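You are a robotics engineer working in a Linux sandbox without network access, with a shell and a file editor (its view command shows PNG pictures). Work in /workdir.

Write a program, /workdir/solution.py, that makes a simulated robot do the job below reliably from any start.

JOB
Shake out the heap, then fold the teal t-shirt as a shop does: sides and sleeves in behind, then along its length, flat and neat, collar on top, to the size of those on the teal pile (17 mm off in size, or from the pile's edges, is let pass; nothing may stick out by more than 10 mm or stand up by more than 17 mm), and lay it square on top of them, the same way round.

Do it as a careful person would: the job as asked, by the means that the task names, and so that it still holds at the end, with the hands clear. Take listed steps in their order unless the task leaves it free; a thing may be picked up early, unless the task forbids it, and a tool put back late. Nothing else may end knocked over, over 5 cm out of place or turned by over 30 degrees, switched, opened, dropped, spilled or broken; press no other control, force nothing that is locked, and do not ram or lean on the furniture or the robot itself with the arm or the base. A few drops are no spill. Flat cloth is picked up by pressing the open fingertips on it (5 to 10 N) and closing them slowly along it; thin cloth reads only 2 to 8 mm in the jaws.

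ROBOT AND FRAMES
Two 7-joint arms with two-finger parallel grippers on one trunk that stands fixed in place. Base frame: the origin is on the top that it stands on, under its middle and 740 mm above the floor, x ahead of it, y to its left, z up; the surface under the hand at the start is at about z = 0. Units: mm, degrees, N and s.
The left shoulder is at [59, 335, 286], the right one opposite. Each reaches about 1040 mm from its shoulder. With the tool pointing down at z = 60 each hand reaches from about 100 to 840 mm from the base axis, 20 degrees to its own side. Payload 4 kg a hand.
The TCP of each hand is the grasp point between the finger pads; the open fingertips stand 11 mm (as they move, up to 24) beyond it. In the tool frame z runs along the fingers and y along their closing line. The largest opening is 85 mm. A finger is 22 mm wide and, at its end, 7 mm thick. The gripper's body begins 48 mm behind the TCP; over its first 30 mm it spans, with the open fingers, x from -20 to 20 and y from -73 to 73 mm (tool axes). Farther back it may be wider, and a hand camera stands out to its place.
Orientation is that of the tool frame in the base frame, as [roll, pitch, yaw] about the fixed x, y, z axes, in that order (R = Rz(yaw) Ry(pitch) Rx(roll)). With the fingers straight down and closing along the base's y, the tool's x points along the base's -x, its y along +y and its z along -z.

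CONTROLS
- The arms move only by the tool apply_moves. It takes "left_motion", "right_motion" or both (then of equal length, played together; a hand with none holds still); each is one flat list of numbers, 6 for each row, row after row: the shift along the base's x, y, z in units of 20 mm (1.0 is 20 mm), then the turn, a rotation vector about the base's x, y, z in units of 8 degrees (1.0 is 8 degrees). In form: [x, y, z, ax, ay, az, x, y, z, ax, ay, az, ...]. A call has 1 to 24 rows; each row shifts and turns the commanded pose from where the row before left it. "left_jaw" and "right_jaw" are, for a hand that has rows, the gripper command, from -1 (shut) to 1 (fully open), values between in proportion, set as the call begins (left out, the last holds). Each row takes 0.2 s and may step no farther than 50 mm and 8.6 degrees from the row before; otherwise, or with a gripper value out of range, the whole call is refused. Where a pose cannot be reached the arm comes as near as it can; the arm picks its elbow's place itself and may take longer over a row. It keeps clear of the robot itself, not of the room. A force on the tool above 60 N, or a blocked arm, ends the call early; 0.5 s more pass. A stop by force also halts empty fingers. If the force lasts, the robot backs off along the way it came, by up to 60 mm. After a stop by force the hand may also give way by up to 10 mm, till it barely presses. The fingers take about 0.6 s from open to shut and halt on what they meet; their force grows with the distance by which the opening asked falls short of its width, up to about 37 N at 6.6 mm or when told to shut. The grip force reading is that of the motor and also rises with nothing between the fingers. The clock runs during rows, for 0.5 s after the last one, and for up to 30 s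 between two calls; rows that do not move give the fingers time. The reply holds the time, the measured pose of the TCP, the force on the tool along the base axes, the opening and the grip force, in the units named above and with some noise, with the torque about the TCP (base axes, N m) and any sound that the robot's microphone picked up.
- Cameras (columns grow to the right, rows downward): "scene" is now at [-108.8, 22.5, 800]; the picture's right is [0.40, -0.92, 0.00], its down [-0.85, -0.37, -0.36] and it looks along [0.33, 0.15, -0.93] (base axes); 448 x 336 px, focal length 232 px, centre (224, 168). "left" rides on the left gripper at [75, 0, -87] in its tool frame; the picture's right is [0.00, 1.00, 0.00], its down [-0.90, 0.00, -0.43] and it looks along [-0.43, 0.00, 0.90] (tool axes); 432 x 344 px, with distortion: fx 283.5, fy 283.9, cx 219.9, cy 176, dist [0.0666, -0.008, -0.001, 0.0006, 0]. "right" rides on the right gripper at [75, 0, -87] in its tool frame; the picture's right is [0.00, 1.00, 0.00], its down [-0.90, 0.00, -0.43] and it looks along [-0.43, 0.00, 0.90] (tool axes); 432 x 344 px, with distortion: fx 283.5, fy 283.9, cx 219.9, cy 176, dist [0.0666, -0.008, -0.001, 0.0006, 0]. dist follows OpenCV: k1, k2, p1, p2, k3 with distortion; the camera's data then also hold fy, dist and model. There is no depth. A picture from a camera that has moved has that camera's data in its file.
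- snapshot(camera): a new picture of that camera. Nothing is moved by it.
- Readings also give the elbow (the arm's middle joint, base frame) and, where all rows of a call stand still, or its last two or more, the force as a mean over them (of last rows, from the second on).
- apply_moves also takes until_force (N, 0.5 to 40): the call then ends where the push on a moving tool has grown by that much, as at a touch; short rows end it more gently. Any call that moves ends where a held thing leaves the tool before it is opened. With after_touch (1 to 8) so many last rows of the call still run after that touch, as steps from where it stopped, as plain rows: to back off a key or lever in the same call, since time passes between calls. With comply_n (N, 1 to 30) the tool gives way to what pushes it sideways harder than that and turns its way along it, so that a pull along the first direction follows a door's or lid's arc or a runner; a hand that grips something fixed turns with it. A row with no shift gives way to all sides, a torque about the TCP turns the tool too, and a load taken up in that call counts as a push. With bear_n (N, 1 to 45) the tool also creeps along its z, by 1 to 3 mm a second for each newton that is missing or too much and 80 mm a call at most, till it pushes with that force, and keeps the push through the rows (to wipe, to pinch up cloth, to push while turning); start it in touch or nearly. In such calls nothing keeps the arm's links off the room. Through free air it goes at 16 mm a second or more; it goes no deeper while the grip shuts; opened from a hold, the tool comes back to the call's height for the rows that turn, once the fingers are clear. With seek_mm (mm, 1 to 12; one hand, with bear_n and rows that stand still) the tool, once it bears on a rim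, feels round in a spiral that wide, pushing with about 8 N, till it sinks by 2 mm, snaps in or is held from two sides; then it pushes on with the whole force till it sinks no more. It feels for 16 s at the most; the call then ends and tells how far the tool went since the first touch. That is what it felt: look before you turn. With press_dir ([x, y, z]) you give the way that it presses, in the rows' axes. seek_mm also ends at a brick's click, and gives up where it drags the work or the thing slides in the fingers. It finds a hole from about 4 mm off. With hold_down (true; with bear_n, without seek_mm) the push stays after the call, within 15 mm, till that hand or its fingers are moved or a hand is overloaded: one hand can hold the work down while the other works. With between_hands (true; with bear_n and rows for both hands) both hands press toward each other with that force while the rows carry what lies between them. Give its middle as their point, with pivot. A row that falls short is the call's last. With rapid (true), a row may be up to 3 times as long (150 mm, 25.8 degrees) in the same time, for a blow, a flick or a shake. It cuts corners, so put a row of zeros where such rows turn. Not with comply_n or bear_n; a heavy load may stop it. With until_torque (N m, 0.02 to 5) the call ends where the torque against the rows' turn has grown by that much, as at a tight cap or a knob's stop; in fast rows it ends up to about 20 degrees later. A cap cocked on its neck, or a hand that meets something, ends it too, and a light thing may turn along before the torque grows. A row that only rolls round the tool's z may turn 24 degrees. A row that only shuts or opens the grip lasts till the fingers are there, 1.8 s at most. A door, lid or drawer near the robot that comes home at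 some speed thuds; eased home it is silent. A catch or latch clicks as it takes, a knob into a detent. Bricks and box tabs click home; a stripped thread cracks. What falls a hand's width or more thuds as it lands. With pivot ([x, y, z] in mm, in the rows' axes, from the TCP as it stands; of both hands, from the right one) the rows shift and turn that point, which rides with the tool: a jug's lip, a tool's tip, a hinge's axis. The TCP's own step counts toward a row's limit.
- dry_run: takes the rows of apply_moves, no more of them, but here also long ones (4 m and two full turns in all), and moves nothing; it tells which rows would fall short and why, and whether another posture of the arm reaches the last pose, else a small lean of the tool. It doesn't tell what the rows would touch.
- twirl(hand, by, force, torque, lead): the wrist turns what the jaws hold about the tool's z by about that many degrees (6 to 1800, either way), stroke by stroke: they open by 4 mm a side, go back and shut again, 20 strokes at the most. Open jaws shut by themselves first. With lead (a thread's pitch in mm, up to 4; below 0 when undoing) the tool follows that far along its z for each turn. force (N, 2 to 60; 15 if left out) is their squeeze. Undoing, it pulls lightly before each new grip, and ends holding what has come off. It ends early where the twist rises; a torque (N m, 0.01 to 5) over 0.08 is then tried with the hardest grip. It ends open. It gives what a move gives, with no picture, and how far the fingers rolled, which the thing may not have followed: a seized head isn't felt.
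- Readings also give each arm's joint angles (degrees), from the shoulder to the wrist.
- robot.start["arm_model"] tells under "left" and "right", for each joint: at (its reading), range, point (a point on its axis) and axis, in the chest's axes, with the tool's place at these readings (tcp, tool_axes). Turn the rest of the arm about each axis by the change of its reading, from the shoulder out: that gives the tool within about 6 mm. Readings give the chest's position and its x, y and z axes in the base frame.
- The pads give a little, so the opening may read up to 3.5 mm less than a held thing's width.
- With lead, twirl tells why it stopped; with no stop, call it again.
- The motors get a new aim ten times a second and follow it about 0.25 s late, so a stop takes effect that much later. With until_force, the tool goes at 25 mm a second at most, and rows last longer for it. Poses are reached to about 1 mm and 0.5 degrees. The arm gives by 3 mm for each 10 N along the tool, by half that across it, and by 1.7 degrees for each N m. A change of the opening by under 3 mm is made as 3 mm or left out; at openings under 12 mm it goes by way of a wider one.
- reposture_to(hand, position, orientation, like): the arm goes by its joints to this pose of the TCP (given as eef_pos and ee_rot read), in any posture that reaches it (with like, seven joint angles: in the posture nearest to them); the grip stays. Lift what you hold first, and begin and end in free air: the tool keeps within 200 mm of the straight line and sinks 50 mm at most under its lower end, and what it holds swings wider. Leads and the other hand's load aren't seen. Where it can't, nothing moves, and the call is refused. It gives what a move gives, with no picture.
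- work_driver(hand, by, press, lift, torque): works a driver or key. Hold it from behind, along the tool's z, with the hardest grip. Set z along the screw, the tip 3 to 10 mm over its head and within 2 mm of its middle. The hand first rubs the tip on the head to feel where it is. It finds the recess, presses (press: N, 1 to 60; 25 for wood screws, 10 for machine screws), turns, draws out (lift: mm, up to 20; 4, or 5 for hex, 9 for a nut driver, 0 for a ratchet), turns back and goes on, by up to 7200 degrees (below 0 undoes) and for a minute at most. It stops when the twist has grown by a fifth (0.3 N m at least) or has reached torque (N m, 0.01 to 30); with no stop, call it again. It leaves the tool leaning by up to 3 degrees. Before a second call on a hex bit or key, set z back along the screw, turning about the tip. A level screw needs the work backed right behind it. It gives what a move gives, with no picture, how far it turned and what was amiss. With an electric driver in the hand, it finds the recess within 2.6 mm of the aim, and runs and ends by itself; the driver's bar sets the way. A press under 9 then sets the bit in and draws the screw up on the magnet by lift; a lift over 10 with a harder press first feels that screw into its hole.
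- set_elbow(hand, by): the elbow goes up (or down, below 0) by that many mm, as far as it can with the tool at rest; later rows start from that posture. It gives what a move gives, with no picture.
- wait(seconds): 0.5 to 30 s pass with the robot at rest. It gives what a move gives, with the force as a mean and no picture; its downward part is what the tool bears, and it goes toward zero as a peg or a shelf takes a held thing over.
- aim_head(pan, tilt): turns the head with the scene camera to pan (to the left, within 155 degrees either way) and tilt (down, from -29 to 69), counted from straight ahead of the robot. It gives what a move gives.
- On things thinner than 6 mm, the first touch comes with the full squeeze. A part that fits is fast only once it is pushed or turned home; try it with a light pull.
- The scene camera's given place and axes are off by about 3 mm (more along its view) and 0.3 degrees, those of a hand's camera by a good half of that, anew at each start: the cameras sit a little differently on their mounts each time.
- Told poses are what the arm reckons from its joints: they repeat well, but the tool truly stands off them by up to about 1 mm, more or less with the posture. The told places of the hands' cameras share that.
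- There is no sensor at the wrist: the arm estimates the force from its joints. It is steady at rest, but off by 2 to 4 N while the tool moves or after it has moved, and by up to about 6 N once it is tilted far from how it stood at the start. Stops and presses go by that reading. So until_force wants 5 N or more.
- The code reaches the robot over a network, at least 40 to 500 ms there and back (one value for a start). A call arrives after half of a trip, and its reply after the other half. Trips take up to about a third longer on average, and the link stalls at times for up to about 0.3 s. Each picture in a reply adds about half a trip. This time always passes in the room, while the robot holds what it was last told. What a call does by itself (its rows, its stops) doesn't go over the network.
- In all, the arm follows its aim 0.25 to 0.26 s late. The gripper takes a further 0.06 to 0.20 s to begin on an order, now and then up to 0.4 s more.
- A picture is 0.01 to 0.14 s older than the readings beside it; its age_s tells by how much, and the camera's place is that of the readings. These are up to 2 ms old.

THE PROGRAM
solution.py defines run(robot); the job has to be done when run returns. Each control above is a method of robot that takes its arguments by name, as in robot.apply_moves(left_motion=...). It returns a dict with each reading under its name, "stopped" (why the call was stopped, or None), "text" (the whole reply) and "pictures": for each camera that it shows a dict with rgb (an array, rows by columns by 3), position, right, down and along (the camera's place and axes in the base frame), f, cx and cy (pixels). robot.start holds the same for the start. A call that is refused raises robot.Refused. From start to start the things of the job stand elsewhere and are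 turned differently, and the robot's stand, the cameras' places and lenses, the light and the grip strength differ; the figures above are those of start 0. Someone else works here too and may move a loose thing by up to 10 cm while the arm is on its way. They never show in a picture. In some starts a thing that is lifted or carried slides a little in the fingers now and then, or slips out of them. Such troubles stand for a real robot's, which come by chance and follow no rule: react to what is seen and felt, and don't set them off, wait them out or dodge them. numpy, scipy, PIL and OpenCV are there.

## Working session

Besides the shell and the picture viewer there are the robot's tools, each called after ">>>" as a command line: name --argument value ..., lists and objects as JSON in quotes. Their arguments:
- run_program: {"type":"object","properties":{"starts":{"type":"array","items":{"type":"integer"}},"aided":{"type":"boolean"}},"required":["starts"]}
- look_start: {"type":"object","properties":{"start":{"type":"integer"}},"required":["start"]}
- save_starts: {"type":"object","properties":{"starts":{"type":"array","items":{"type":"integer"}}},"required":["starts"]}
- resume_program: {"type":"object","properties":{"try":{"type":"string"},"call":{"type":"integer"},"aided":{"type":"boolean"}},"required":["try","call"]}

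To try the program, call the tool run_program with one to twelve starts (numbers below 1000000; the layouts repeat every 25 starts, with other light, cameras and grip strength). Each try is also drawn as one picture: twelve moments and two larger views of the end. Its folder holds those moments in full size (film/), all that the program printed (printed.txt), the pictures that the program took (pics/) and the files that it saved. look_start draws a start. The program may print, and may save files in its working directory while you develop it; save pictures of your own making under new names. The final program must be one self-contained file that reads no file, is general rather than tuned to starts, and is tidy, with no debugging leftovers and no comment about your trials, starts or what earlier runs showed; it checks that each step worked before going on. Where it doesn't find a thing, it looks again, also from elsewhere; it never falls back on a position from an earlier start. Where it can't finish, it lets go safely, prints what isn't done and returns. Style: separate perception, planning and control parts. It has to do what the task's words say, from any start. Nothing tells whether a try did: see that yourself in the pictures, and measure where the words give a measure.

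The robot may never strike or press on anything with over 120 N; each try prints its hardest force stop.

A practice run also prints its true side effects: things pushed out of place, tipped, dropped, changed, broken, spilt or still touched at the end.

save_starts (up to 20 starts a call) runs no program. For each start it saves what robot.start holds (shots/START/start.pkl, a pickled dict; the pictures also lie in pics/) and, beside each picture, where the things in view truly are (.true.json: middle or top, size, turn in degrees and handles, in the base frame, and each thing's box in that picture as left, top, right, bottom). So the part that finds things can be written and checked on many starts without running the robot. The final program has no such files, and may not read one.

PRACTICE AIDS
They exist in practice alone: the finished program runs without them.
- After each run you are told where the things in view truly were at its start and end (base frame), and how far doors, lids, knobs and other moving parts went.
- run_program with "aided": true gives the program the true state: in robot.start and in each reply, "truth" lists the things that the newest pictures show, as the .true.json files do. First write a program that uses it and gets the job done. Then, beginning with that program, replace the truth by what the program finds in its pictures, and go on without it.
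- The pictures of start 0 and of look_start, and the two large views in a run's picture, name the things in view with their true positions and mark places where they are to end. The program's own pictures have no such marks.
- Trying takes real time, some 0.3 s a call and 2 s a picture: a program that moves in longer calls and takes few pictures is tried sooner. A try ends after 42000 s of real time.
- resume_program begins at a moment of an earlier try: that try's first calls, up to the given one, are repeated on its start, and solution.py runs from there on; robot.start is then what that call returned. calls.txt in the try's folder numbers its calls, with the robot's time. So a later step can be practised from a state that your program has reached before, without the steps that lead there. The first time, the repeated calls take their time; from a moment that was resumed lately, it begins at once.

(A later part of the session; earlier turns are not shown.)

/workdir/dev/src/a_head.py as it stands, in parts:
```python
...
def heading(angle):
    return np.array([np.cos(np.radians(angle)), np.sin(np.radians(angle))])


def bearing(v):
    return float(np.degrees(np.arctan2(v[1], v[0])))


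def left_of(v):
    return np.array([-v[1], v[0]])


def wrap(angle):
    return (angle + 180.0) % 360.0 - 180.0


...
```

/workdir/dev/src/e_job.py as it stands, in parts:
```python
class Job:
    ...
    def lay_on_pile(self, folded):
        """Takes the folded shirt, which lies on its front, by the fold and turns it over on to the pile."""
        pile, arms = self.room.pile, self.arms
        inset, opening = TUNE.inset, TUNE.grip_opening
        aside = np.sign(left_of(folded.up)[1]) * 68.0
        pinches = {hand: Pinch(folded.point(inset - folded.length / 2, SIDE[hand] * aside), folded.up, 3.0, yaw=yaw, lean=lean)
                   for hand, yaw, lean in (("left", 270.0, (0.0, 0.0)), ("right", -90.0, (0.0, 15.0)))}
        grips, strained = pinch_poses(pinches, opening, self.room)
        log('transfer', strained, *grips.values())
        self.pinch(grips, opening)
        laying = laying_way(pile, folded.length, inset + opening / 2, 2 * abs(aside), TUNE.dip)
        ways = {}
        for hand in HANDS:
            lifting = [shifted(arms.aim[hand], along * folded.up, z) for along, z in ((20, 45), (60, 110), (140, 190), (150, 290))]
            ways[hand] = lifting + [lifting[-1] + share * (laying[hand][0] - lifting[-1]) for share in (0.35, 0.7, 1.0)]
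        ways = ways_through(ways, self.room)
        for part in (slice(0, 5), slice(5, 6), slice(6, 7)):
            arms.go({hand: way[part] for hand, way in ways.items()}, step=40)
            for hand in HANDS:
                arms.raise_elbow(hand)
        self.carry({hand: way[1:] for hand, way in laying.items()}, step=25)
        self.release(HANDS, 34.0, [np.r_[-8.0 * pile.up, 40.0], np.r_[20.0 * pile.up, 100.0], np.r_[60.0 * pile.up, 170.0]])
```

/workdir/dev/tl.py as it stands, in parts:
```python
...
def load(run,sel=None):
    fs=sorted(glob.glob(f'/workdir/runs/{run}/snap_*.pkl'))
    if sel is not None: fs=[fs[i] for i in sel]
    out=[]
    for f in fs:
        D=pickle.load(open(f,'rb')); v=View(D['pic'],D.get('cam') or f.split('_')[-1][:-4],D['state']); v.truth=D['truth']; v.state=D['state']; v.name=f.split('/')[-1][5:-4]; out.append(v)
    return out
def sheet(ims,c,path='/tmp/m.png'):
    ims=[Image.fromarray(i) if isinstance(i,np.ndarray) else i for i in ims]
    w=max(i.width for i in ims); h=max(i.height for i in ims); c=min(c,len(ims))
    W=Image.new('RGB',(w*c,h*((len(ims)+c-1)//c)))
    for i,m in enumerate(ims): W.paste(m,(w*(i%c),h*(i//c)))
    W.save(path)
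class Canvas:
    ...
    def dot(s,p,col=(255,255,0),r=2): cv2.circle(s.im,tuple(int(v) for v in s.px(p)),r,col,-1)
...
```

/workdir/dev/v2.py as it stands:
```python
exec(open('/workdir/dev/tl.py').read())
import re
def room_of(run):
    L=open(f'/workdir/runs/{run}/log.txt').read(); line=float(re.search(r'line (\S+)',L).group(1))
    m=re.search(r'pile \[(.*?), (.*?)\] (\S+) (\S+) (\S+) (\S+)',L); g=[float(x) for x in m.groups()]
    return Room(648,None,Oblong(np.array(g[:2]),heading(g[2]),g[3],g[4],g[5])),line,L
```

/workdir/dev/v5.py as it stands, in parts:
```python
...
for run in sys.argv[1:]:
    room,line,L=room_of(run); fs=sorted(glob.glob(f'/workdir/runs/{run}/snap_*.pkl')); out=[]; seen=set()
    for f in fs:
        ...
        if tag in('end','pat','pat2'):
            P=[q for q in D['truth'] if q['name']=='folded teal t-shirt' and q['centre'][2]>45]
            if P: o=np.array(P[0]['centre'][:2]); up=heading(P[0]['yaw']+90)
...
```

View /tmp/m.png

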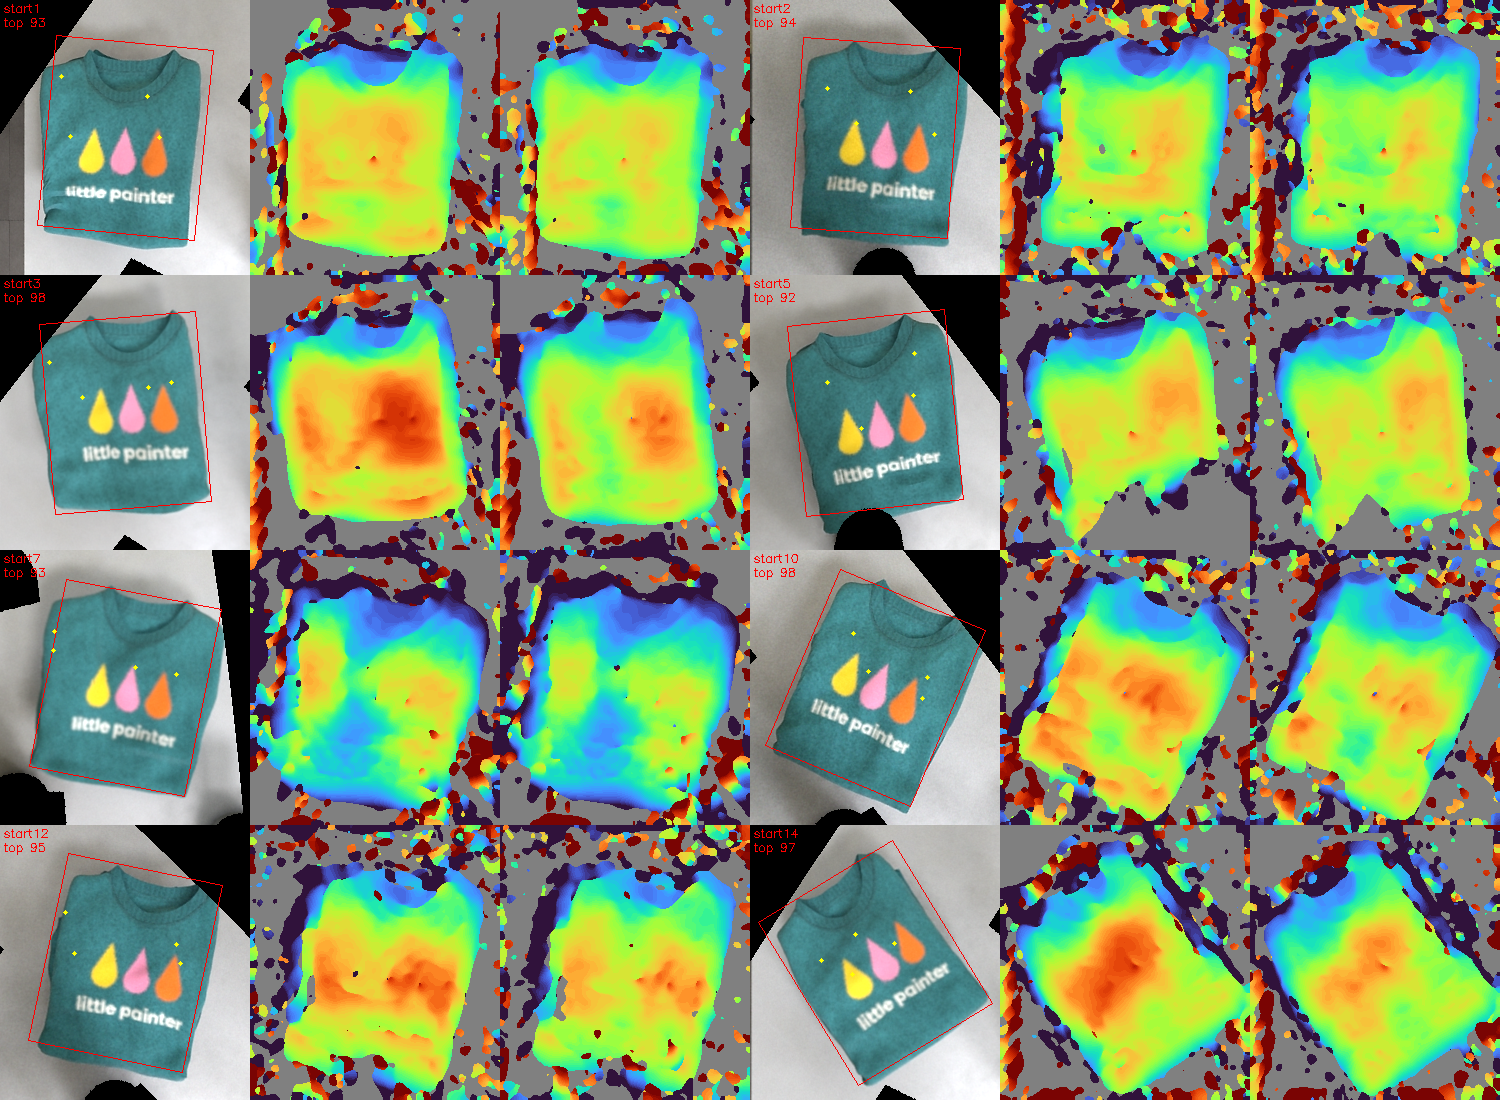

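```bash
cd /workdir; cat > dev/v6.py <<'EOF'
exec(open('/workdir/dev/v2.py').read())
ims=[]
for run in sys.argv[1:]:
    room,line,L=room_of(run); vs=load(run)
    w=[v for v in vs if v.name.endswith('_heap')]; t=[t for t in w[0].truth if t['name']=='teal t-shirt'][0]
    c=Canvas(w,t['centre'],150,150,1.1,5,run)
    for k in t['own_corners'][2:]: c.dot(k,(255,255,0))
    for k in t['own_corners'][:2]: c.dot(k,(0,0,255))
    rows=[l for l in L.split('\n') if re.match(r'\[\d+\] t=',l) and re.search(r'w[0-9]\.\d',l)]
    for m in re.findall(r'[LR]\[(-?\d+), (-?\d+)',rows[0]): c.dot([float(x) for x in m],(255,0,0),3)
    print(run,[re.findall(r'w\d+\.\d',r) for r in rows[:3]],[int(y) for y in re.findall(r'[LR]\[-?\d+, (-?\d+)',rows[2])]@np.array([1,-1]), end=' ')
    print([re.findall(r'w\d+\.\d',r) for r in rows[5:10:3]])
    ims.append(c.im); w=[v for v in vs if v.name.endswith('_lay1')]; c=Canvas(w,(365,line),270,270,2,5)
    t=[t for t in w[0].truth if t['name']=='teal t-shirt'][0]
    for k in t['own_corners'][2:]: c.dot(k,(255,255,0))
    for k in t['own_corners'][:2]: c.dot(k,(0,0,255))
    ims.append(c.im)
sheet(ims,6)
EOF
python3 dev/v6.py 014_start{0,1,2,3,4,5,6,7,10,12,13,14} 013_start{4,13,9}
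```

```text
014_start0 [['w4.8', 'w5.3'], ['w3.6', 'w4.8'], ['w3.6', 'w4.8']] 418 [['w2.0', 'w4.4'], ['w2.0', 'w4.1']]
014_start1 [['w5.9', 'w4.8'], ['w5.9', 'w4.8'], ['w5.9', 'w4.8']] 396 [['w4.5', 'w3.1'], ['w4.5', 'w3.1']]
014_start2 [['w6.5', 'w5.2'], ['w6.0', 'w4.5'], ['w6.5', 'w4.5']] 372 [['w3.5', 'w3.5'], ['w3.2', 'w3.2']]
014_start3 [['w4.8', 'w5.2'], ['w4.4', 'w5.2'], ['w4.4', 'w5.2']] 374 [['w4.8', 'w3.6'], ['w4.4', 'w3.2']]
014_start4 [['w5.3', 'w5.3'], ['w4.1', 'w4.8'], ['w3.6', 'w4.8']] 302 [['w3.2', 'w3.6'], ['w2.4', 'w3.2']]
014_start5 [['w6.1', 'w5.8'], ['w6.1', 'w4.8'], ['w6.1', 'w4.8']] 388 [['w3.5', 'w2.9'], ['w3.5', 'w2.9']]
014_start6 [['w4.9', 'w5.2'], ['w4.5', 'w5.2'], ['w4.5', 'w5.2']] 392 [['w3.1', 'w3.5'], ['w2.4', 'w3.1']]
014_start7 [['w6.9', 'w4.8'], ['w6.4', 'w4.3'], ['w6.4', 'w4.8']] 379 [['w4.3', 'w4.3'], ['w4.1', 'w4.1']]
014_start10 [['w6.5', 'w5.6'], ['w5.3', 'w4.4'], ['w5.3', 'w4.8']] 376 [['w2.4', 'w4.1'], ['w2.4', 'w3.6']]
014_start12 [['w7.7', 'w5.3'], ['w7.3', 'w4.8'], ['w7.3', 'w4.8']] 384 [['w4.0', 'w4.8'], ['w2.4', 'w4.8']]
014_start13 [['w5.1', 'w8.2'], ['w4.7', 'w4.3'], ['w4.7', 'w4.3']] 371 [['w2.3', 'w2.7'], ['w2.3', 'w2.7']]
014_start14 [['w6.3', 'w5.6'], ['w5.6', 'w5.2'], ['w5.6', 'w5.2']] 377 [['w2.8', 'w2.4'], ['w2.4', 'w2.4']]
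013_start4 [['w8.0', 'w6.0'], ['w7.1', 'w6.0'], ['w7.1', 'w6.0']] 391 [['w6.5', 'w5.6'], ['w5.6', 'w3.6']]
013_start13 [['w5.5', 'w7.4'], ['w4.7', 'w3.9'], ['w5.1', 'w4.3']] 359 [['w3.5', 'w4.7'], ['w3.5', 'w4.3']]
013_start9 [['w4.8', 'w8.4'], ['w4.8', 'w4.4'], ['w4.8', 'w4.4']] 382 [['w4.8', 'w2.8'], ['w4.4', 'w2.8']]
```

View /tmp/m.png

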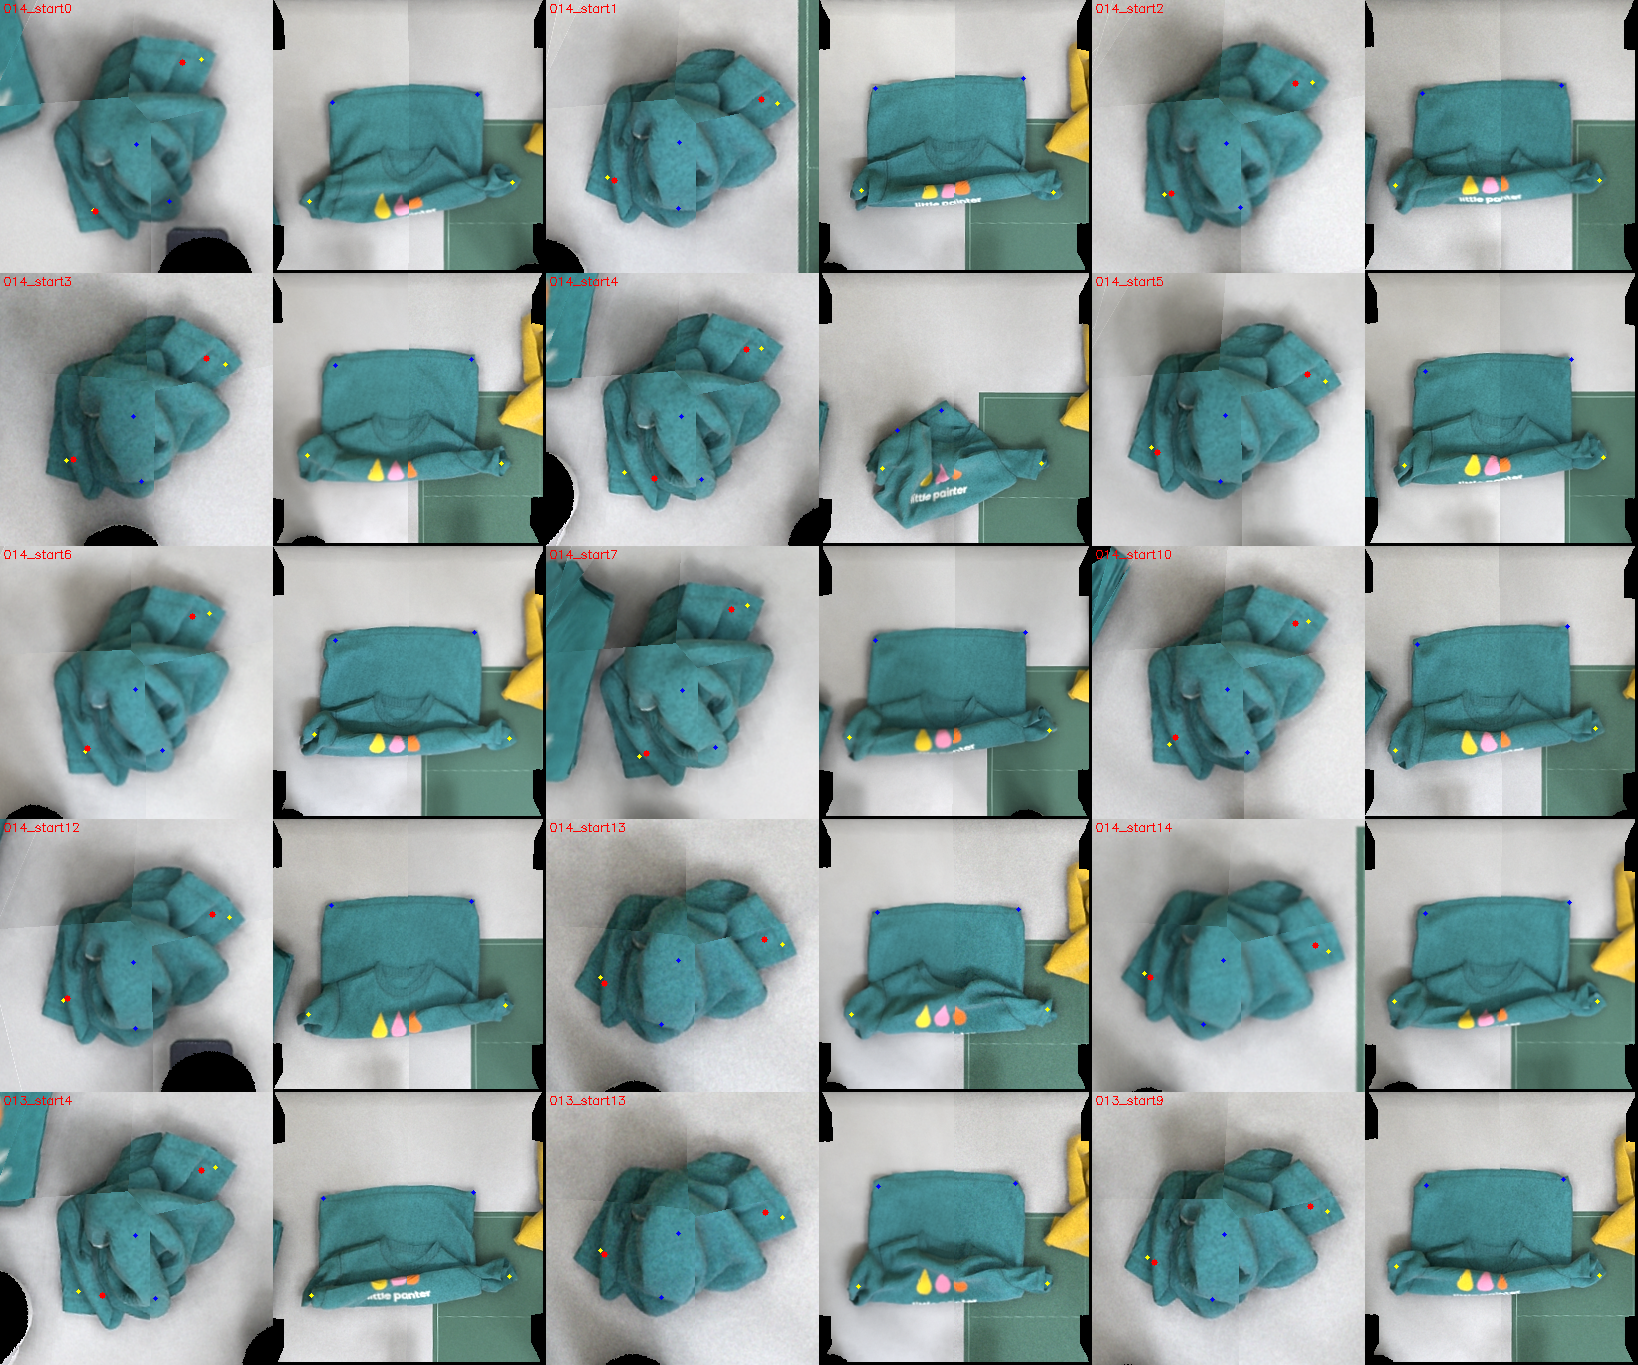

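```bash
cd /workdir; cat > dev/v7.py <<'EOF'
exec(open('/workdir/dev/v2.py').read())
for run in sys.argv[1:]:
    room,line,L=room_of(run); fs=sorted(glob.glob(f'/workdir/runs/{run}/snap_*.pkl')); p=room.pile
    P=None
    for f in fs[:8]:
        T=[q for q in pickle.load(open(f,'rb'))['truth'] or [] if q['name']=='folded teal t-shirt' and q['centre'][2]>45]
        if T: P=T[0]; break
    o=np.array(P['centre'][:2]); up=heading(P['yaw']+90); loc=lambda k:np.round((np.array(k[:2],float)-o)@np.c_[up,left_of(up)]).astype(int).tolist()
    out=[run,'pile err',loc(p.middle),round(wrap(bearing(p.up)-bearing(up)),1),'size',p.width,p.length,round(p.top)]
    if '\ntransfer' in L:
        a=L[L.index('\ntransfer'):]; rows=[l for l in a.split('\n') if re.match(r'\[\d+\] t=',l)]
        held=[l for l in rows if len(re.findall(r'w[0-9]\.\d|w1[0-4]\.\d',l))==2]
        if held:
            g=[[int(x) for x in m] for m in re.findall(r'[LR]\[(-?\d+), (-?\d+), (-?\d+)',held[-1])]
            out+=['tcp',[loc(k)+[k[2]] for k in g],re.findall(r'F\[.*?\]',held[-1]),re.findall(r'w\d+\.\d',held[0])]
    print(*out)
EOF
python3 dev/v7.py 014_start{1,2,3,5,6,7,10,12,14} 013_start{8,9,11}
```

```text
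014_start1 pile err [-3, -1] 1.3 size 178.0 217.5 55 tcp [[-98, 65, 107], [-93, -71, 109]] ['F[2, -2, 3]', 'F[0, 1, -3]'] ['w7.3', 'w7.3']
014_start2 pile err [-1, -2] 1.1 size 183.0 225.0 48 tcp [[-101, 64, 101], [-96, -72, 102]] ['F[2, -2, 3]', 'F[3, 0, 3]'] ['w5.2', 'w6.8']
014_start3 pile err [-2, -3] 0.8 size 178.0 217.0 55 tcp [[-98, 64, 108], [-95, -71, 108]] ['F[0, -1, 1]', 'F[2, 0, -1]'] ['w4.0', 'w6.0']
014_start5 pile err [0, 1] 0.9 size 179.0 219.5 56 tcp [[-96, 68, 108], [-93, -68, 108]] ['F[2, 0, 1]', 'F[-1, 5, 0]'] ['w7.0', 'w5.1']
014_start6 pile err [-4, 1] 1.1 size 179.0 219.5 53 tcp [[-104, 66, 104], [-102, -69, 105]] ['F[1, -1, 2]', 'F[0, 2, 1]'] ['w7.7', 'w6.3']
014_start7 pile err [0, -2] -0.3 size 186.5 226.0 44 tcp [[-98, 64, 96], [-97, -70, 98]] ['F[1, -4, 3]', 'F[1, 5, 3]'] ['w3.6', 'w6.9']
014_start10 pile err [-2, 2] 1.1 size 179.5 219.0 58 tcp [[-95, 68, 110], [-92, -68, 110]] ['F[0, 0, 0]', 'F[1, 1, 3]'] ['w6.5', 'w7.1']
014_start12 pile err [-5, -2] 1.1 size 181.0 221.5 52 tcp [[-99, 64, 105], [-98, -73, 105]] ['F[0, 0, 3]', 'F[1, 3, 2]'] ['w9.7', 'w8.8']
014_start14 pile err [-2, -1] 0.5 size 178.0 218.0 54 tcp [[-93, 65, 106], [-90, -68, 108]] ['F[3, 1, 1]', 'F[-2, 2, 1]'] ['w8.0', 'w7.3']
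013_start8 pile err [-3, 2] 1.8 size 178.0 219.0 54 tcp [[-78, 68, 99], [-74, -65, 100]] ['F[4, -3, 7]', 'F[3, 4, 3]'] ['w6.5', 'w7.5']
013_start9 pile err [-5, 1] 0.7 size 177.0 217.5 54 tcp [[-80, 68, 99], [-77, -65, 103]] ['F[1, -3, 5]', 'F[4, 2, 3]'] ['w6.4', 'w6.0']
013_start11 pile err [1, -2] 1.4 size 180.0 220.0 56 tcp [[-71, 64, 101], [-67, -71, 100]] ['F[3, -4, 6]', 'F[2, 0, 1]'] ['w6.5', 'w8.4']
```

```bash
cd /workdir; ls; ls dev dev/src; wc -l dev/src/*; cat dev/src/a_head.py dev/src/b_see.py
```

```text
dev
pics
runs
shots
solution.py
start0
dev:
build.sh
e1.py
e10.py
e11.py
e2.py
e3.py
e4.py
e5.py
e6.py
e7.py
e8.py
e9.py
geo.py
hook.py
lib.py
mock.py
piles.pkl
show.py
src
src_010
tl.py
tops.py
v1.py
v2.py
v3.py
v4.py
v5.py
v6.py
v7.py

dev/src:
a_head.py
b_see.py
c_plan.py
d_control.py
e_job.py
   78 dev/src/a_head.py
  385 dev/src/b_see.py
  238 dev/src/c_plan.py
  177 dev/src/d_control.py
  212 dev/src/e_job.py
 1090 total
"""Shake out a heaped t-shirt, fold it as a shop does and lay it on the pile.

Lengths are in mm and angles in degrees, in the robot's base frame.
"""
import itertools
from dataclasses import dataclass

import cv2
import numpy as np
from scipy import ndimage
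from scipy.spatial.transform import Rotation

HANDS = ("left", "right")
SIDE = {"left": 1, "right": -1}
OTHER = {"left": "right", "right": "left"}
SHOULDER = {"left": np.array([60.0, 330.0, 286.0]), "right": np.array([60.0, -330.0, 286.0])}
WRIST_TO_TCP = 310.0
CAMERA_ON_TOOL = np.array([75.0, 0.0, -87.0])
CAMERA_TILT = 25.5
CLEAR_VIEW = 9.5
WIDE_OPEN = 85.0
PINCH_OPENING = 32.0
HEAP_OPENING = 46.0


class Setback(Exception):
    """A step did not give what it should."""


def unit(v):
    v = np.asarray(v, float)
    return v / max(np.linalg.norm(v), 1e-9)


def heading(angle):
    return np.array([np.cos(np.radians(angle)), np.sin(np.radians(angle))])


def bearing(v):
    return float(np.degrees(np.arctan2(v[1], v[0])))


def left_of(v):
    return np.array([-v[1], v[0]])


def wrap(angle):
    return (angle + 180.0) % 360.0 - 180.0


def distance(a, b):
    return float(np.linalg.norm(np.asarray(a, float) - b))


# A pose is [x, y, z, yaw, lean_x, lean_y]. The yaw is counted on through full
# turns, and the lean is the way in which the fingers point off the vertical.
FINGERS_DOWN = Rotation.from_euler("xyz", [180, 0, 180], degrees=True)


def pose(xy, z, yaw, lean=(0.0, 0.0)):
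    return np.array([xy[0], xy[1], z, yaw, lean[0], lean[1]], float)


def leaning(lean):
    lean = np.asarray(lean, float)
    return Rotation.from_rotvec(np.stack([lean[..., 1], -lean[..., 0], 0 * lean[..., 0]], axis=-1), degrees=True)


def rotation_of(p):
    return leaning(p[..., 4:]) * Rotation.from_rotvec(p[..., 3:4] * [0.0, 0.0, 1.0], degrees=True) * FINGERS_DOWN


def shifted(p, xy=(0.0, 0.0), z=0.0):
    return p + np.array([xy[0], xy[1], z, 0.0, 0.0, 0.0])


def wrist_of(p):
    return p[..., :3] - WRIST_TO_TCP * leaning(p[..., 4:]).apply([0.0, 0.0, -1.0])


# --------------------------------------------------------------------------
# Perception
# --------------------------------------------------------------------------

CELL = 2.0
MAP_ORIGIN = np.array([-60.0, -720.0])
MAP_SHAPE = (390, 770)
MAP_XY = MAP_ORIGIN + CELL * np.stack(np.indices(MAP_SHAPE), axis=-1)
TEAL_ON_TABLE = 0.22
TEAL_ON_GREEN = 0.34


def disc(radius):
    size = 2 * int(round(radius / CELL)) + 1
    return cv2.getStructuringElement(cv2.MORPH_ELLIPSE, (size, size))


def grown(mask, by):
    operation = cv2.dilate if by > 0 else cv2.erode
    return operation(mask.astype(np.uint8), disc(abs(by))) > 0


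def cells(xy):
    index = np.round((np.asarray(xy) - MAP_ORIGIN) / CELL).astype(int)
    return tuple(np.clip(index[..., k], 0, MAP_SHAPE[k] - 1) for k in (0, 1))


def area_of(mask):
    return float(mask.sum()) * CELL ** 2


def polygon_mask(corners):
    mask = np.zeros(MAP_SHAPE, np.uint8)
    cv2.fillPoly(mask, [np.round((np.asarray(corners) - MAP_ORIGIN) / CELL).astype(np.int32)[:, ::-1]], 1)
    return mask > 0


def largest_part(mask):
    labels, count = ndimage.label(mask)
    if count == 0:
        return mask
    return labels == 1 + np.argmax(np.bincount(labels.ravel())[1:])


def tip_length(opening):
    """How far the fingertips stand beyond the TCP."""
    link = 57.0
    return 24.0 - 0.93 * (link - np.sqrt(link ** 2 - (opening / 2.0 - 5.0) ** 2))


class View:
    """One picture, white-balanced on the table, with the robot masked out."""

    def __init__(self, picture, camera, state):
        self.place = np.array(picture["position"], float)
        self.axes = np.array([picture["right"], picture["down"], picture["along"]], float)
        self.lens = np.array([[picture["f"], 0, picture["cx"] - 0.5],
                              [0, picture.get("fy", picture["f"]), picture["cy"] - 0.5], [0, 0, 1]])
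        self.distortion = np.array(picture.get("dist", np.zeros(5)), float)
        self.camera = camera
        raw = np.asarray(picture["rgb"], np.float32)
        self.hidden = self.robot_mask(raw.shape[:2], state)
        self.rgb = raw / self.white(raw)
        red, green, blue = np.moveaxis(cv2.GaussianBlur(self.rgb, (0, 0), 0.7), -1, 0)
        green = green + 0.02
        self.teal = (blue - red) / green
        self.red, self.blue, self.bright = red / green, blue / green, green
        self.cloth = self.with_print(self.teal_pixels())

    def teal_pixels(self):
        """Next to the green mat the colour has to be clearer than next to the grey table."""
        smooth = cv2.blur(self.teal, (5, 5))
        green = (smooth > 0.08) & (smooth < 0.27) & (cv2.blur(self.blue, (5, 5)) < 0.935) & (self.bright > 0.2)
        green = ndimage.binary_dilation(ndimage.binary_opening(green, np.ones((7, 7))), iterations=6)
        teal = (self.teal > np.where(green, TEAL_ON_GREEN, TEAL_ON_TABLE)) & ~self.hidden
        return teal & ndimage.binary_dilation(ndimage.binary_opening(smooth > TEAL_ON_GREEN), iterations=4)

    def with_print(self, teal):
        """Adds to the teal the patches of print that lie in it or on its edge."""
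        printed = (self.bright > 0.2) & ((self.red > 1.3) | (self.blue < 0.6) | (self.red > 1.15) & (self.blue > 0.95))
        patches, count = ndimage.label(ndimage.binary_dilation(printed & ~self.hidden, iterations=3))
        cloth = teal.copy()
        for label, box in enumerate(ndimage.find_objects(patches), 1):
            box = tuple(slice(max(side.start - 3, 0), side.stop + 3) for side in box)
            patch = patches[box] == label
            rim = ndimage.binary_dilation(patch, iterations=2) & ~patch & ~self.hidden[box]
            if rim.any() and teal[box][rim].mean() > 0.45:
                cloth[box] |= ndimage.binary_erosion(patch, iterations=2)
        cloth = cv2.morphologyEx(cloth.astype(np.uint8), cv2.MORPH_CLOSE, np.ones((3, 3), np.uint8))
        return ndimage.binary_fill_holes(cloth)

    def white(self, raw):
        pixels = cv2.blur(raw, (5, 5))[~self.hidden][::5] + 1.0
        red, blue = pixels[:, 0] / pixels[:, 1], pixels[:, 2] / pixels[:, 1]
        grey = pixels[(abs(red - 1.04) < 0.1) & (abs(blue - 0.95) < 0.11) & (pixels[:, 1] > 60)]
        if len(grey) < 200:
            return np.array([1.04, 1.0, 0.95], np.float32) * 1.5 * np.median(pixels[:, 1])
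        blue = grey[:, 2] / grey[:, 1]
        grey = grey[blue > np.percentile(blue, 75) - 0.05]
        return np.median(grey[grey[:, 1] >= np.median(grey[:, 1])], axis=0)

    def project(self, points):
        x, y, depth = np.moveaxis((np.asarray(points, float) - self.place) @ self.axes.T, -1, 0)
        ahead = depth > 5.0
        x, y = x / np.maximum(depth, 5.0), y / np.maximum(depth, 5.0)
        k1, k2, p1, p2, k3 = self.distortion
        r2 = np.minimum(x * x + y * y, 3.0)
        scale = 1 + r2 * (k1 + r2 * (k2 + r2 * k3))
        u = x * scale + 2 * p1 * x * y + p2 * (r2 + 2 * x * x)
        v = y * scale + 2 * p2 * x * y + p1 * (r2 + 2 * y * y)
        pixels = np.stack([u, v], axis=-1) * self.lens.diagonal()[:2] + self.lens[:2, 2]
        return np.where(ahead[..., None], np.clip(pixels, -3000, 3000), -3000.0)

    def rays(self, pixels):
        flat = cv2.undistortPoints(np.array(pixels, float).reshape(-1, 1, 2), self.lens, self.distortion)[:, 0]
        return np.c_[flat, np.ones(len(flat))] @ self.axes

    def at_height(self, pixels, z):
        rays = self.rays(pixels)
        return self.place[:2] + rays[:, :2] * (z - self.place[2]) / rays[:, 2:]

    def robot_mask(self, shape, state):
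        mask = np.zeros(shape, np.uint8)
        links = [([0, 0, 0], [0, 0, 10], 52), ([0, 0, 0], [-10, 0, 330], 46), ([-10, 0, 330], [-100, 0, 650], 28)]
        for hand in HANDS:
            tcp = np.array(state[hand + "_eef_pos"], float)
            turn = Rotation.from_euler("xyz", state[hand + "_ee_rot"], degrees=True)
            wrist, elbow = tcp + turn.apply([0, 0, -WRIST_TO_TCP]), state[hand + "_elbow"]
            links += [(SHOULDER[hand] * [1, 1, 0], SHOULDER[hand], 50), (SHOULDER[hand], elbow, 62)]
            if hand != self.camera:
                links += [(elbow, wrist, 58), (wrist, tcp + turn.apply([0, 0, -50]), 90)]
                continue
            opening = state[hand + "_grip_width"]
            inner, tip = opening / 2.0 - 2.0, tip_length(opening) + 2.0
            outline = [(13, inner, tip), (13, inner + 12, tip), (20, inner + 26, tip - 38),
                       (13, inner, tip - 42), (21, inner + 36, -48), (21, inner - 8, -48)]
            for side in (-1, 1):
                corners = [(sign * x, side * y, z) for x, y, z in outline for sign in (-1, 1)]
                pixels = self.project(tcp + turn.apply(corners)).astype(np.int32)
                cv2.fillConvexPoly(mask, cv2.convexHull(pixels), 1)
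        for start, end, radius in links:
            balls = np.linspace(start, end, 16)
            depths = (balls - self.place) @ self.axes[2]
            for pixel, depth in zip(self.project(balls), depths):
                if depth > radius:
                    cv2.circle(mask, (int(pixel[0]), int(pixel[1])), int(self.lens[0, 0] * radius / depth), 1, -1)
        return mask > 0

    def on_plane(self, z, *layers):
        """Maps layers of the picture onto a level plane; the first result tells what is seen."""
        pixels = self.project(np.dstack([MAP_XY, np.full(MAP_SHAPE, z)])).astype(np.float32)
        maps = [cv2.remap(layer.astype(np.float32), pixels, None, cv2.INTER_LINEAR)
                for layer in (~self.hidden,) + layers]
        return [maps[0] > 0.99] + maps[1:]

    def print_drops(self):
        """The middles of the print's yellow, pink and orange drops: one triple for each print."""
        on_cloth = self.cloth & (self.bright > 0.3)
        colours = [(self.red > 0.95) & (self.red < 1.35) & (self.blue < 0.55),
                   (self.red > 1.15) & (self.blue > 0.95), (self.red > 1.45) & (self.blue < 0.8)]
        cut_off = ndimage.binary_dilation(self.hidden, iterations=3, border_value=1)
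        found = []
        for colour in colours:
            count, labels, stats, middles = cv2.connectedComponentsWithStats((colour & on_cloth).astype(np.uint8))
            found.append([middles[i] for i in range(1, count)
                          if stats[i, cv2.CC_STAT_AREA] >= 25 and not cut_off[labels == i].any()])
        return [np.array(three) for three in itertools.product(*found)
                if distance((three[0] + three[2]) / 2, three[1]) < 0.15 * distance(three[0], three[2]) < 20]


def teal_footprint(views, z=2.0):
    """What is teal on the table in every view that sees it, and what is seen at all."""
    seen_any, teal_all = np.zeros(MAP_SHAPE, bool), np.ones(MAP_SHAPE, bool)
    for view in views:
        seen, teal = view.on_plane(z, view.cloth)
        seen_any |= seen
        teal_all &= (teal > 0.45) | ~seen
    return seen_any & teal_all, seen_any


def teal_from_above(views, z):
    """What is teal at this height, each place taken from the view that is most nearly over it."""
    best, teal = np.full(MAP_SHAPE, np.inf), np.zeros(MAP_SHAPE, bool)
    for view in views:
        seen, level = view.on_plane(z, view.cloth)
        off = np.linalg.norm(MAP_XY - view.place[:2], axis=-1) / (view.place[2] - z)
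        better = seen & (off < best)
        best[better], teal[better] = off[better], level[better] > 0.45
    return teal, np.isfinite(best)


def clutter(views):
    """Where things of a warm colour lie, which the table, the mat and the shirts have not."""
    votes, looks = np.zeros(MAP_SHAPE), np.zeros(MAP_SHAPE)
    for view in views:
        warm = (view.blue < 0.62) & (view.red > 0.95) & ~view.cloth
        seen, share = view.on_plane(15.0, warm)
        votes += seen * share
        looks += seen
    return grown(grown((votes > 0.5 * looks) & (looks > 0), -6), 6)


def wall_distance(views):
    """Where the table ends ahead of the robot."""
    found = []
    for view in views:
        seen, blue = view.on_plane(0.0, view.blue)
        wall = seen & (blue < 0.88) & (blue > 0.62) & (abs(MAP_XY[..., 1]) < 400)
        step = ndimage.correlate1d(np.where(wall, 1.0, -1.0 * (seen & (blue > 0.88))), [-1] * 12 + [1] * 12, axis=0)
        step[MAP_XY[..., 0] < 520] = 0
        found += list(MAP_XY[step.argmax(axis=0), 0, 0][step.max(axis=0) >= 20])
    return float(np.median(found)) if len(found) > 30 else None


def outline_of(mask):
    """The outline of a part of the map, anticlockwise, with a point every CELL mm."""
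    smooth = cv2.GaussianBlur(mask.astype(np.float32), (0, 0), 0.8) > 0.5
    contours, _ = cv2.findContours(smooth.astype(np.uint8), cv2.RETR_EXTERNAL, cv2.CHAIN_APPROX_NONE)
    points = MAP_ORIGIN + CELL * max(contours, key=len)[:, 0, ::-1]
    if cv2.contourArea(points.astype(np.float32), True) < 0:
        points = points[::-1]
    points = ndimage.gaussian_filter1d(np.vstack([points]), 1.0, axis=0, mode="wrap")
    closed = np.vstack([points, points[:1]])
    along = np.r_[0, np.cumsum(np.linalg.norm(np.diff(closed, axis=0), axis=1))]
    even = np.arange(0, along[-1], CELL)
    return np.c_[np.interp(even, along, closed[:, 0]), np.interp(even, along, closed[:, 1])]


@dataclass
class Corner:
    index: int
    xy: np.ndarray
    inward: np.ndarray
    angle: float


def corners_of(outline, arm=24.0, bluntest=130.0):
    n = int(arm / CELL)
    back, ahead = np.roll(outline, n, axis=0) - outline, np.roll(outline, -n, axis=0) - outline
    angle = np.degrees(np.arctan2(back[:, 1], back[:, 0]) - np.arctan2(ahead[:, 1], ahead[:, 0])) % 360.0
    sharpest = angle == ndimage.minimum_filter1d(angle, 2 * n + 1, mode="wrap")
    return [Corner(i, outline[i], unit(unit(back[i]) + unit(ahead[i])), angle[i])
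            for i in np.flatnonzero(sharpest & (angle < bluntest))]


@dataclass
class Oblong:
    """A folded shirt: `up` points to its collar."""
    middle: np.ndarray
    up: np.ndarray
    width: float
    length: float
    top: float

    def point(self, along, across):
        return self.middle + along * self.up + across * left_of(self.up)

    def mask(self, margin=0.0):
        a, b = self.length / 2 + margin, self.width / 2 + margin
        return polygon_mask([self.point(a, b), self.point(-a, b), self.point(-a, -b), self.point(a, -b)])


def crossing(views, pixels):
    """The point nearest to the rays through these pixels."""
    matrix, vector = np.zeros((3, 3)), np.zeros(3)
    for view, pixel in zip(views, pixels):
        ray = unit(view.rays([pixel])[0])
        across = np.eye(3) - np.outer(ray, ray)
        matrix += across
        vector += across @ view.place
    return np.linalg.solve(matrix, vector)


def raised_print(views):
    """The drops of the print that lies highest, from pairs of views; None if there is none."""
    sights = [(view, drops) for view in views for drops in view.print_drops()]
    found = []
    for (a, in_a), (b, in_b) in itertools.combinations(sights, 2):
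        if distance(a.place[:2], b.place[:2]) > 80:
            points = np.array([crossing((a, b), pair) for pair in zip(in_a, in_b)])
            if max(abs(a.project(points) - in_a).max(), abs(b.project(points) - in_b).max()) < 5:
                found.append(points)
    if not found:
        return None
    highest = max(points[:, 2].mean() for points in found)
    return np.mean([points for points in found if points[:, 2].mean() > highest - 20], axis=0)


def reach_in(mask, start, direction):
    """How far the mask goes on from the start in this direction."""
    steps = np.arange(0.0, 520.0)
    return steps[np.argmin(np.r_[mask[cells(start + steps[:-1, None] * direction)], False])]


def fit_oblong(mask, inside, up, top):
    """Fits the oblong with straight sides and a straight foot that holds the point `inside`."""
    for _ in range(3):
        left = left_of(up)
        foot = np.median([reach_in(mask, inside + s * left, -up) for s in np.arange(-60.0, 61.0, 6.0)])
        head = np.percentile([reach_in(mask, inside + s * left, up) for s in np.arange(-70.0, 71.0, 4.0)], 90)
        stations = np.arange(20.0 - foot, max(head - 40.0, 100.0 - foot), 5.0)
        sides = [np.array([reach_in(mask, inside + s * up, sign * left) for s in stations]) for sign in (1, -1)]
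        slopes = [sign * np.median((side[12:] - side[:-12]) / 60.0) for sign, side in zip((1, -1), sides)]
        on_left, on_right = np.median(sides[0]), np.median(sides[1])
        inside = inside + up * (head - foot) / 2 + left * (on_left - on_right) / 2
        up = unit(up + np.mean(slopes) * left)
    return Oblong(inside, up, on_left + on_right, head + foot, top)


def pile_in(view, drops):
    """The top shirt of the pile, from a view straight down on it and its print's drops.

    The print lies on the shirt's middle line, so teal that has no mirror image
    across that line belongs to something else.
    """
    top, middle = float(drops[:, 2].mean()), drops[1, :2]
    across = unit(drops[0, :2] - drops[2, :2])
    mask, _ = teal_from_above([view], top - 4.0)
    mirrored = MAP_XY - 2 * ((MAP_XY - middle) @ across)[..., None] * across
    return fit_oblong(mask & grown(mask[cells(mirrored)], 8), middle, -left_of(across), top)


@dataclass
class Room:
    wall: float
    clutter: np.ndarray
    pile: Oblong


def loose_teal(teal, room):
    """The shirt: the largest teal part that is not the pile."""
    return largest_part(grown(grown(teal & ~room.pile.mask(20.0), -5), 5) & teal)


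def beside_pile(view, pile):
    """Takes the pile, with all that it hides, out of what the view sees."""
    box = [np.r_[pile.point(a * (pile.length / 2 + 12), b * (pile.width / 2 + 14)), z]
           for a in (-1, 1) for b in (-1, 1) for z in (0.0, pile.top)]
    covered = np.zeros(view.hidden.shape, np.uint8)
    cv2.fillConvexPoly(covered, cv2.convexHull(view.project(box).astype(np.int32)), 1)
    view.hidden = view.hidden | (covered > 0)
    return view


@dataclass
class Spread:
    """A shirt that lies flat: s counts from the hem to the collar, t to the left of its middle line."""
    hem: np.ndarray
    up: np.ndarray
    length: float
    half: float
    outline: np.ndarray

    def point(self, s, t):
        return self.hem + s * self.up + t * left_of(self.up)

    def local(self, xy):
        return (xy - self.hem) @ np.c_[self.up, left_of(self.up)]

    def edge(self, side, first, last):
        """The points (s, t) of the outline's left (1) or right (-1) side, every 5 mm."""
        points = self.local(self.outline)
        stations = np.arange(first, last, 5.0)
        near = abs(points[:, 0] - stations[:, None]) < 2.5
        return np.c_[stations, side * np.where(near, side * points[:, 1], -np.inf).max(axis=1)]


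def spread_in(shirt, up):
    """Fits the middle line to the straight sides next to the hem; `up` is the rough way to the collar."""
    outline = outline_of(shirt)
    flat = Spread(outline.mean(axis=0), np.asarray(up, float), 0.0, 0.0, outline)
    for _ in range(3):
        s, t = flat.local(outline).T
        hem = np.median(s[(abs(t) < 60) & (s < s.min() + 60)])
        left, right = flat.edge(1, hem + 40, hem + 220), flat.edge(-1, hem + 40, hem + 220)
        if not np.isfinite([left, right]).all():
            raise Setback("the shirt does not lie spread")
        middle = (left[:, 1] + right[:, 1]) / 2
        slope = np.median(middle[18:] - middle[:-18]) / 90.0
        origin = flat.point(hem, np.median(middle - slope * (left[:, 0] - hem)))
        flat = Spread(origin, unit(flat.up + slope * left_of(flat.up)), s.max() - hem,
                      float(np.median(left[:, 1] - right[:, 1])) / 2, outline)
    return flat
```

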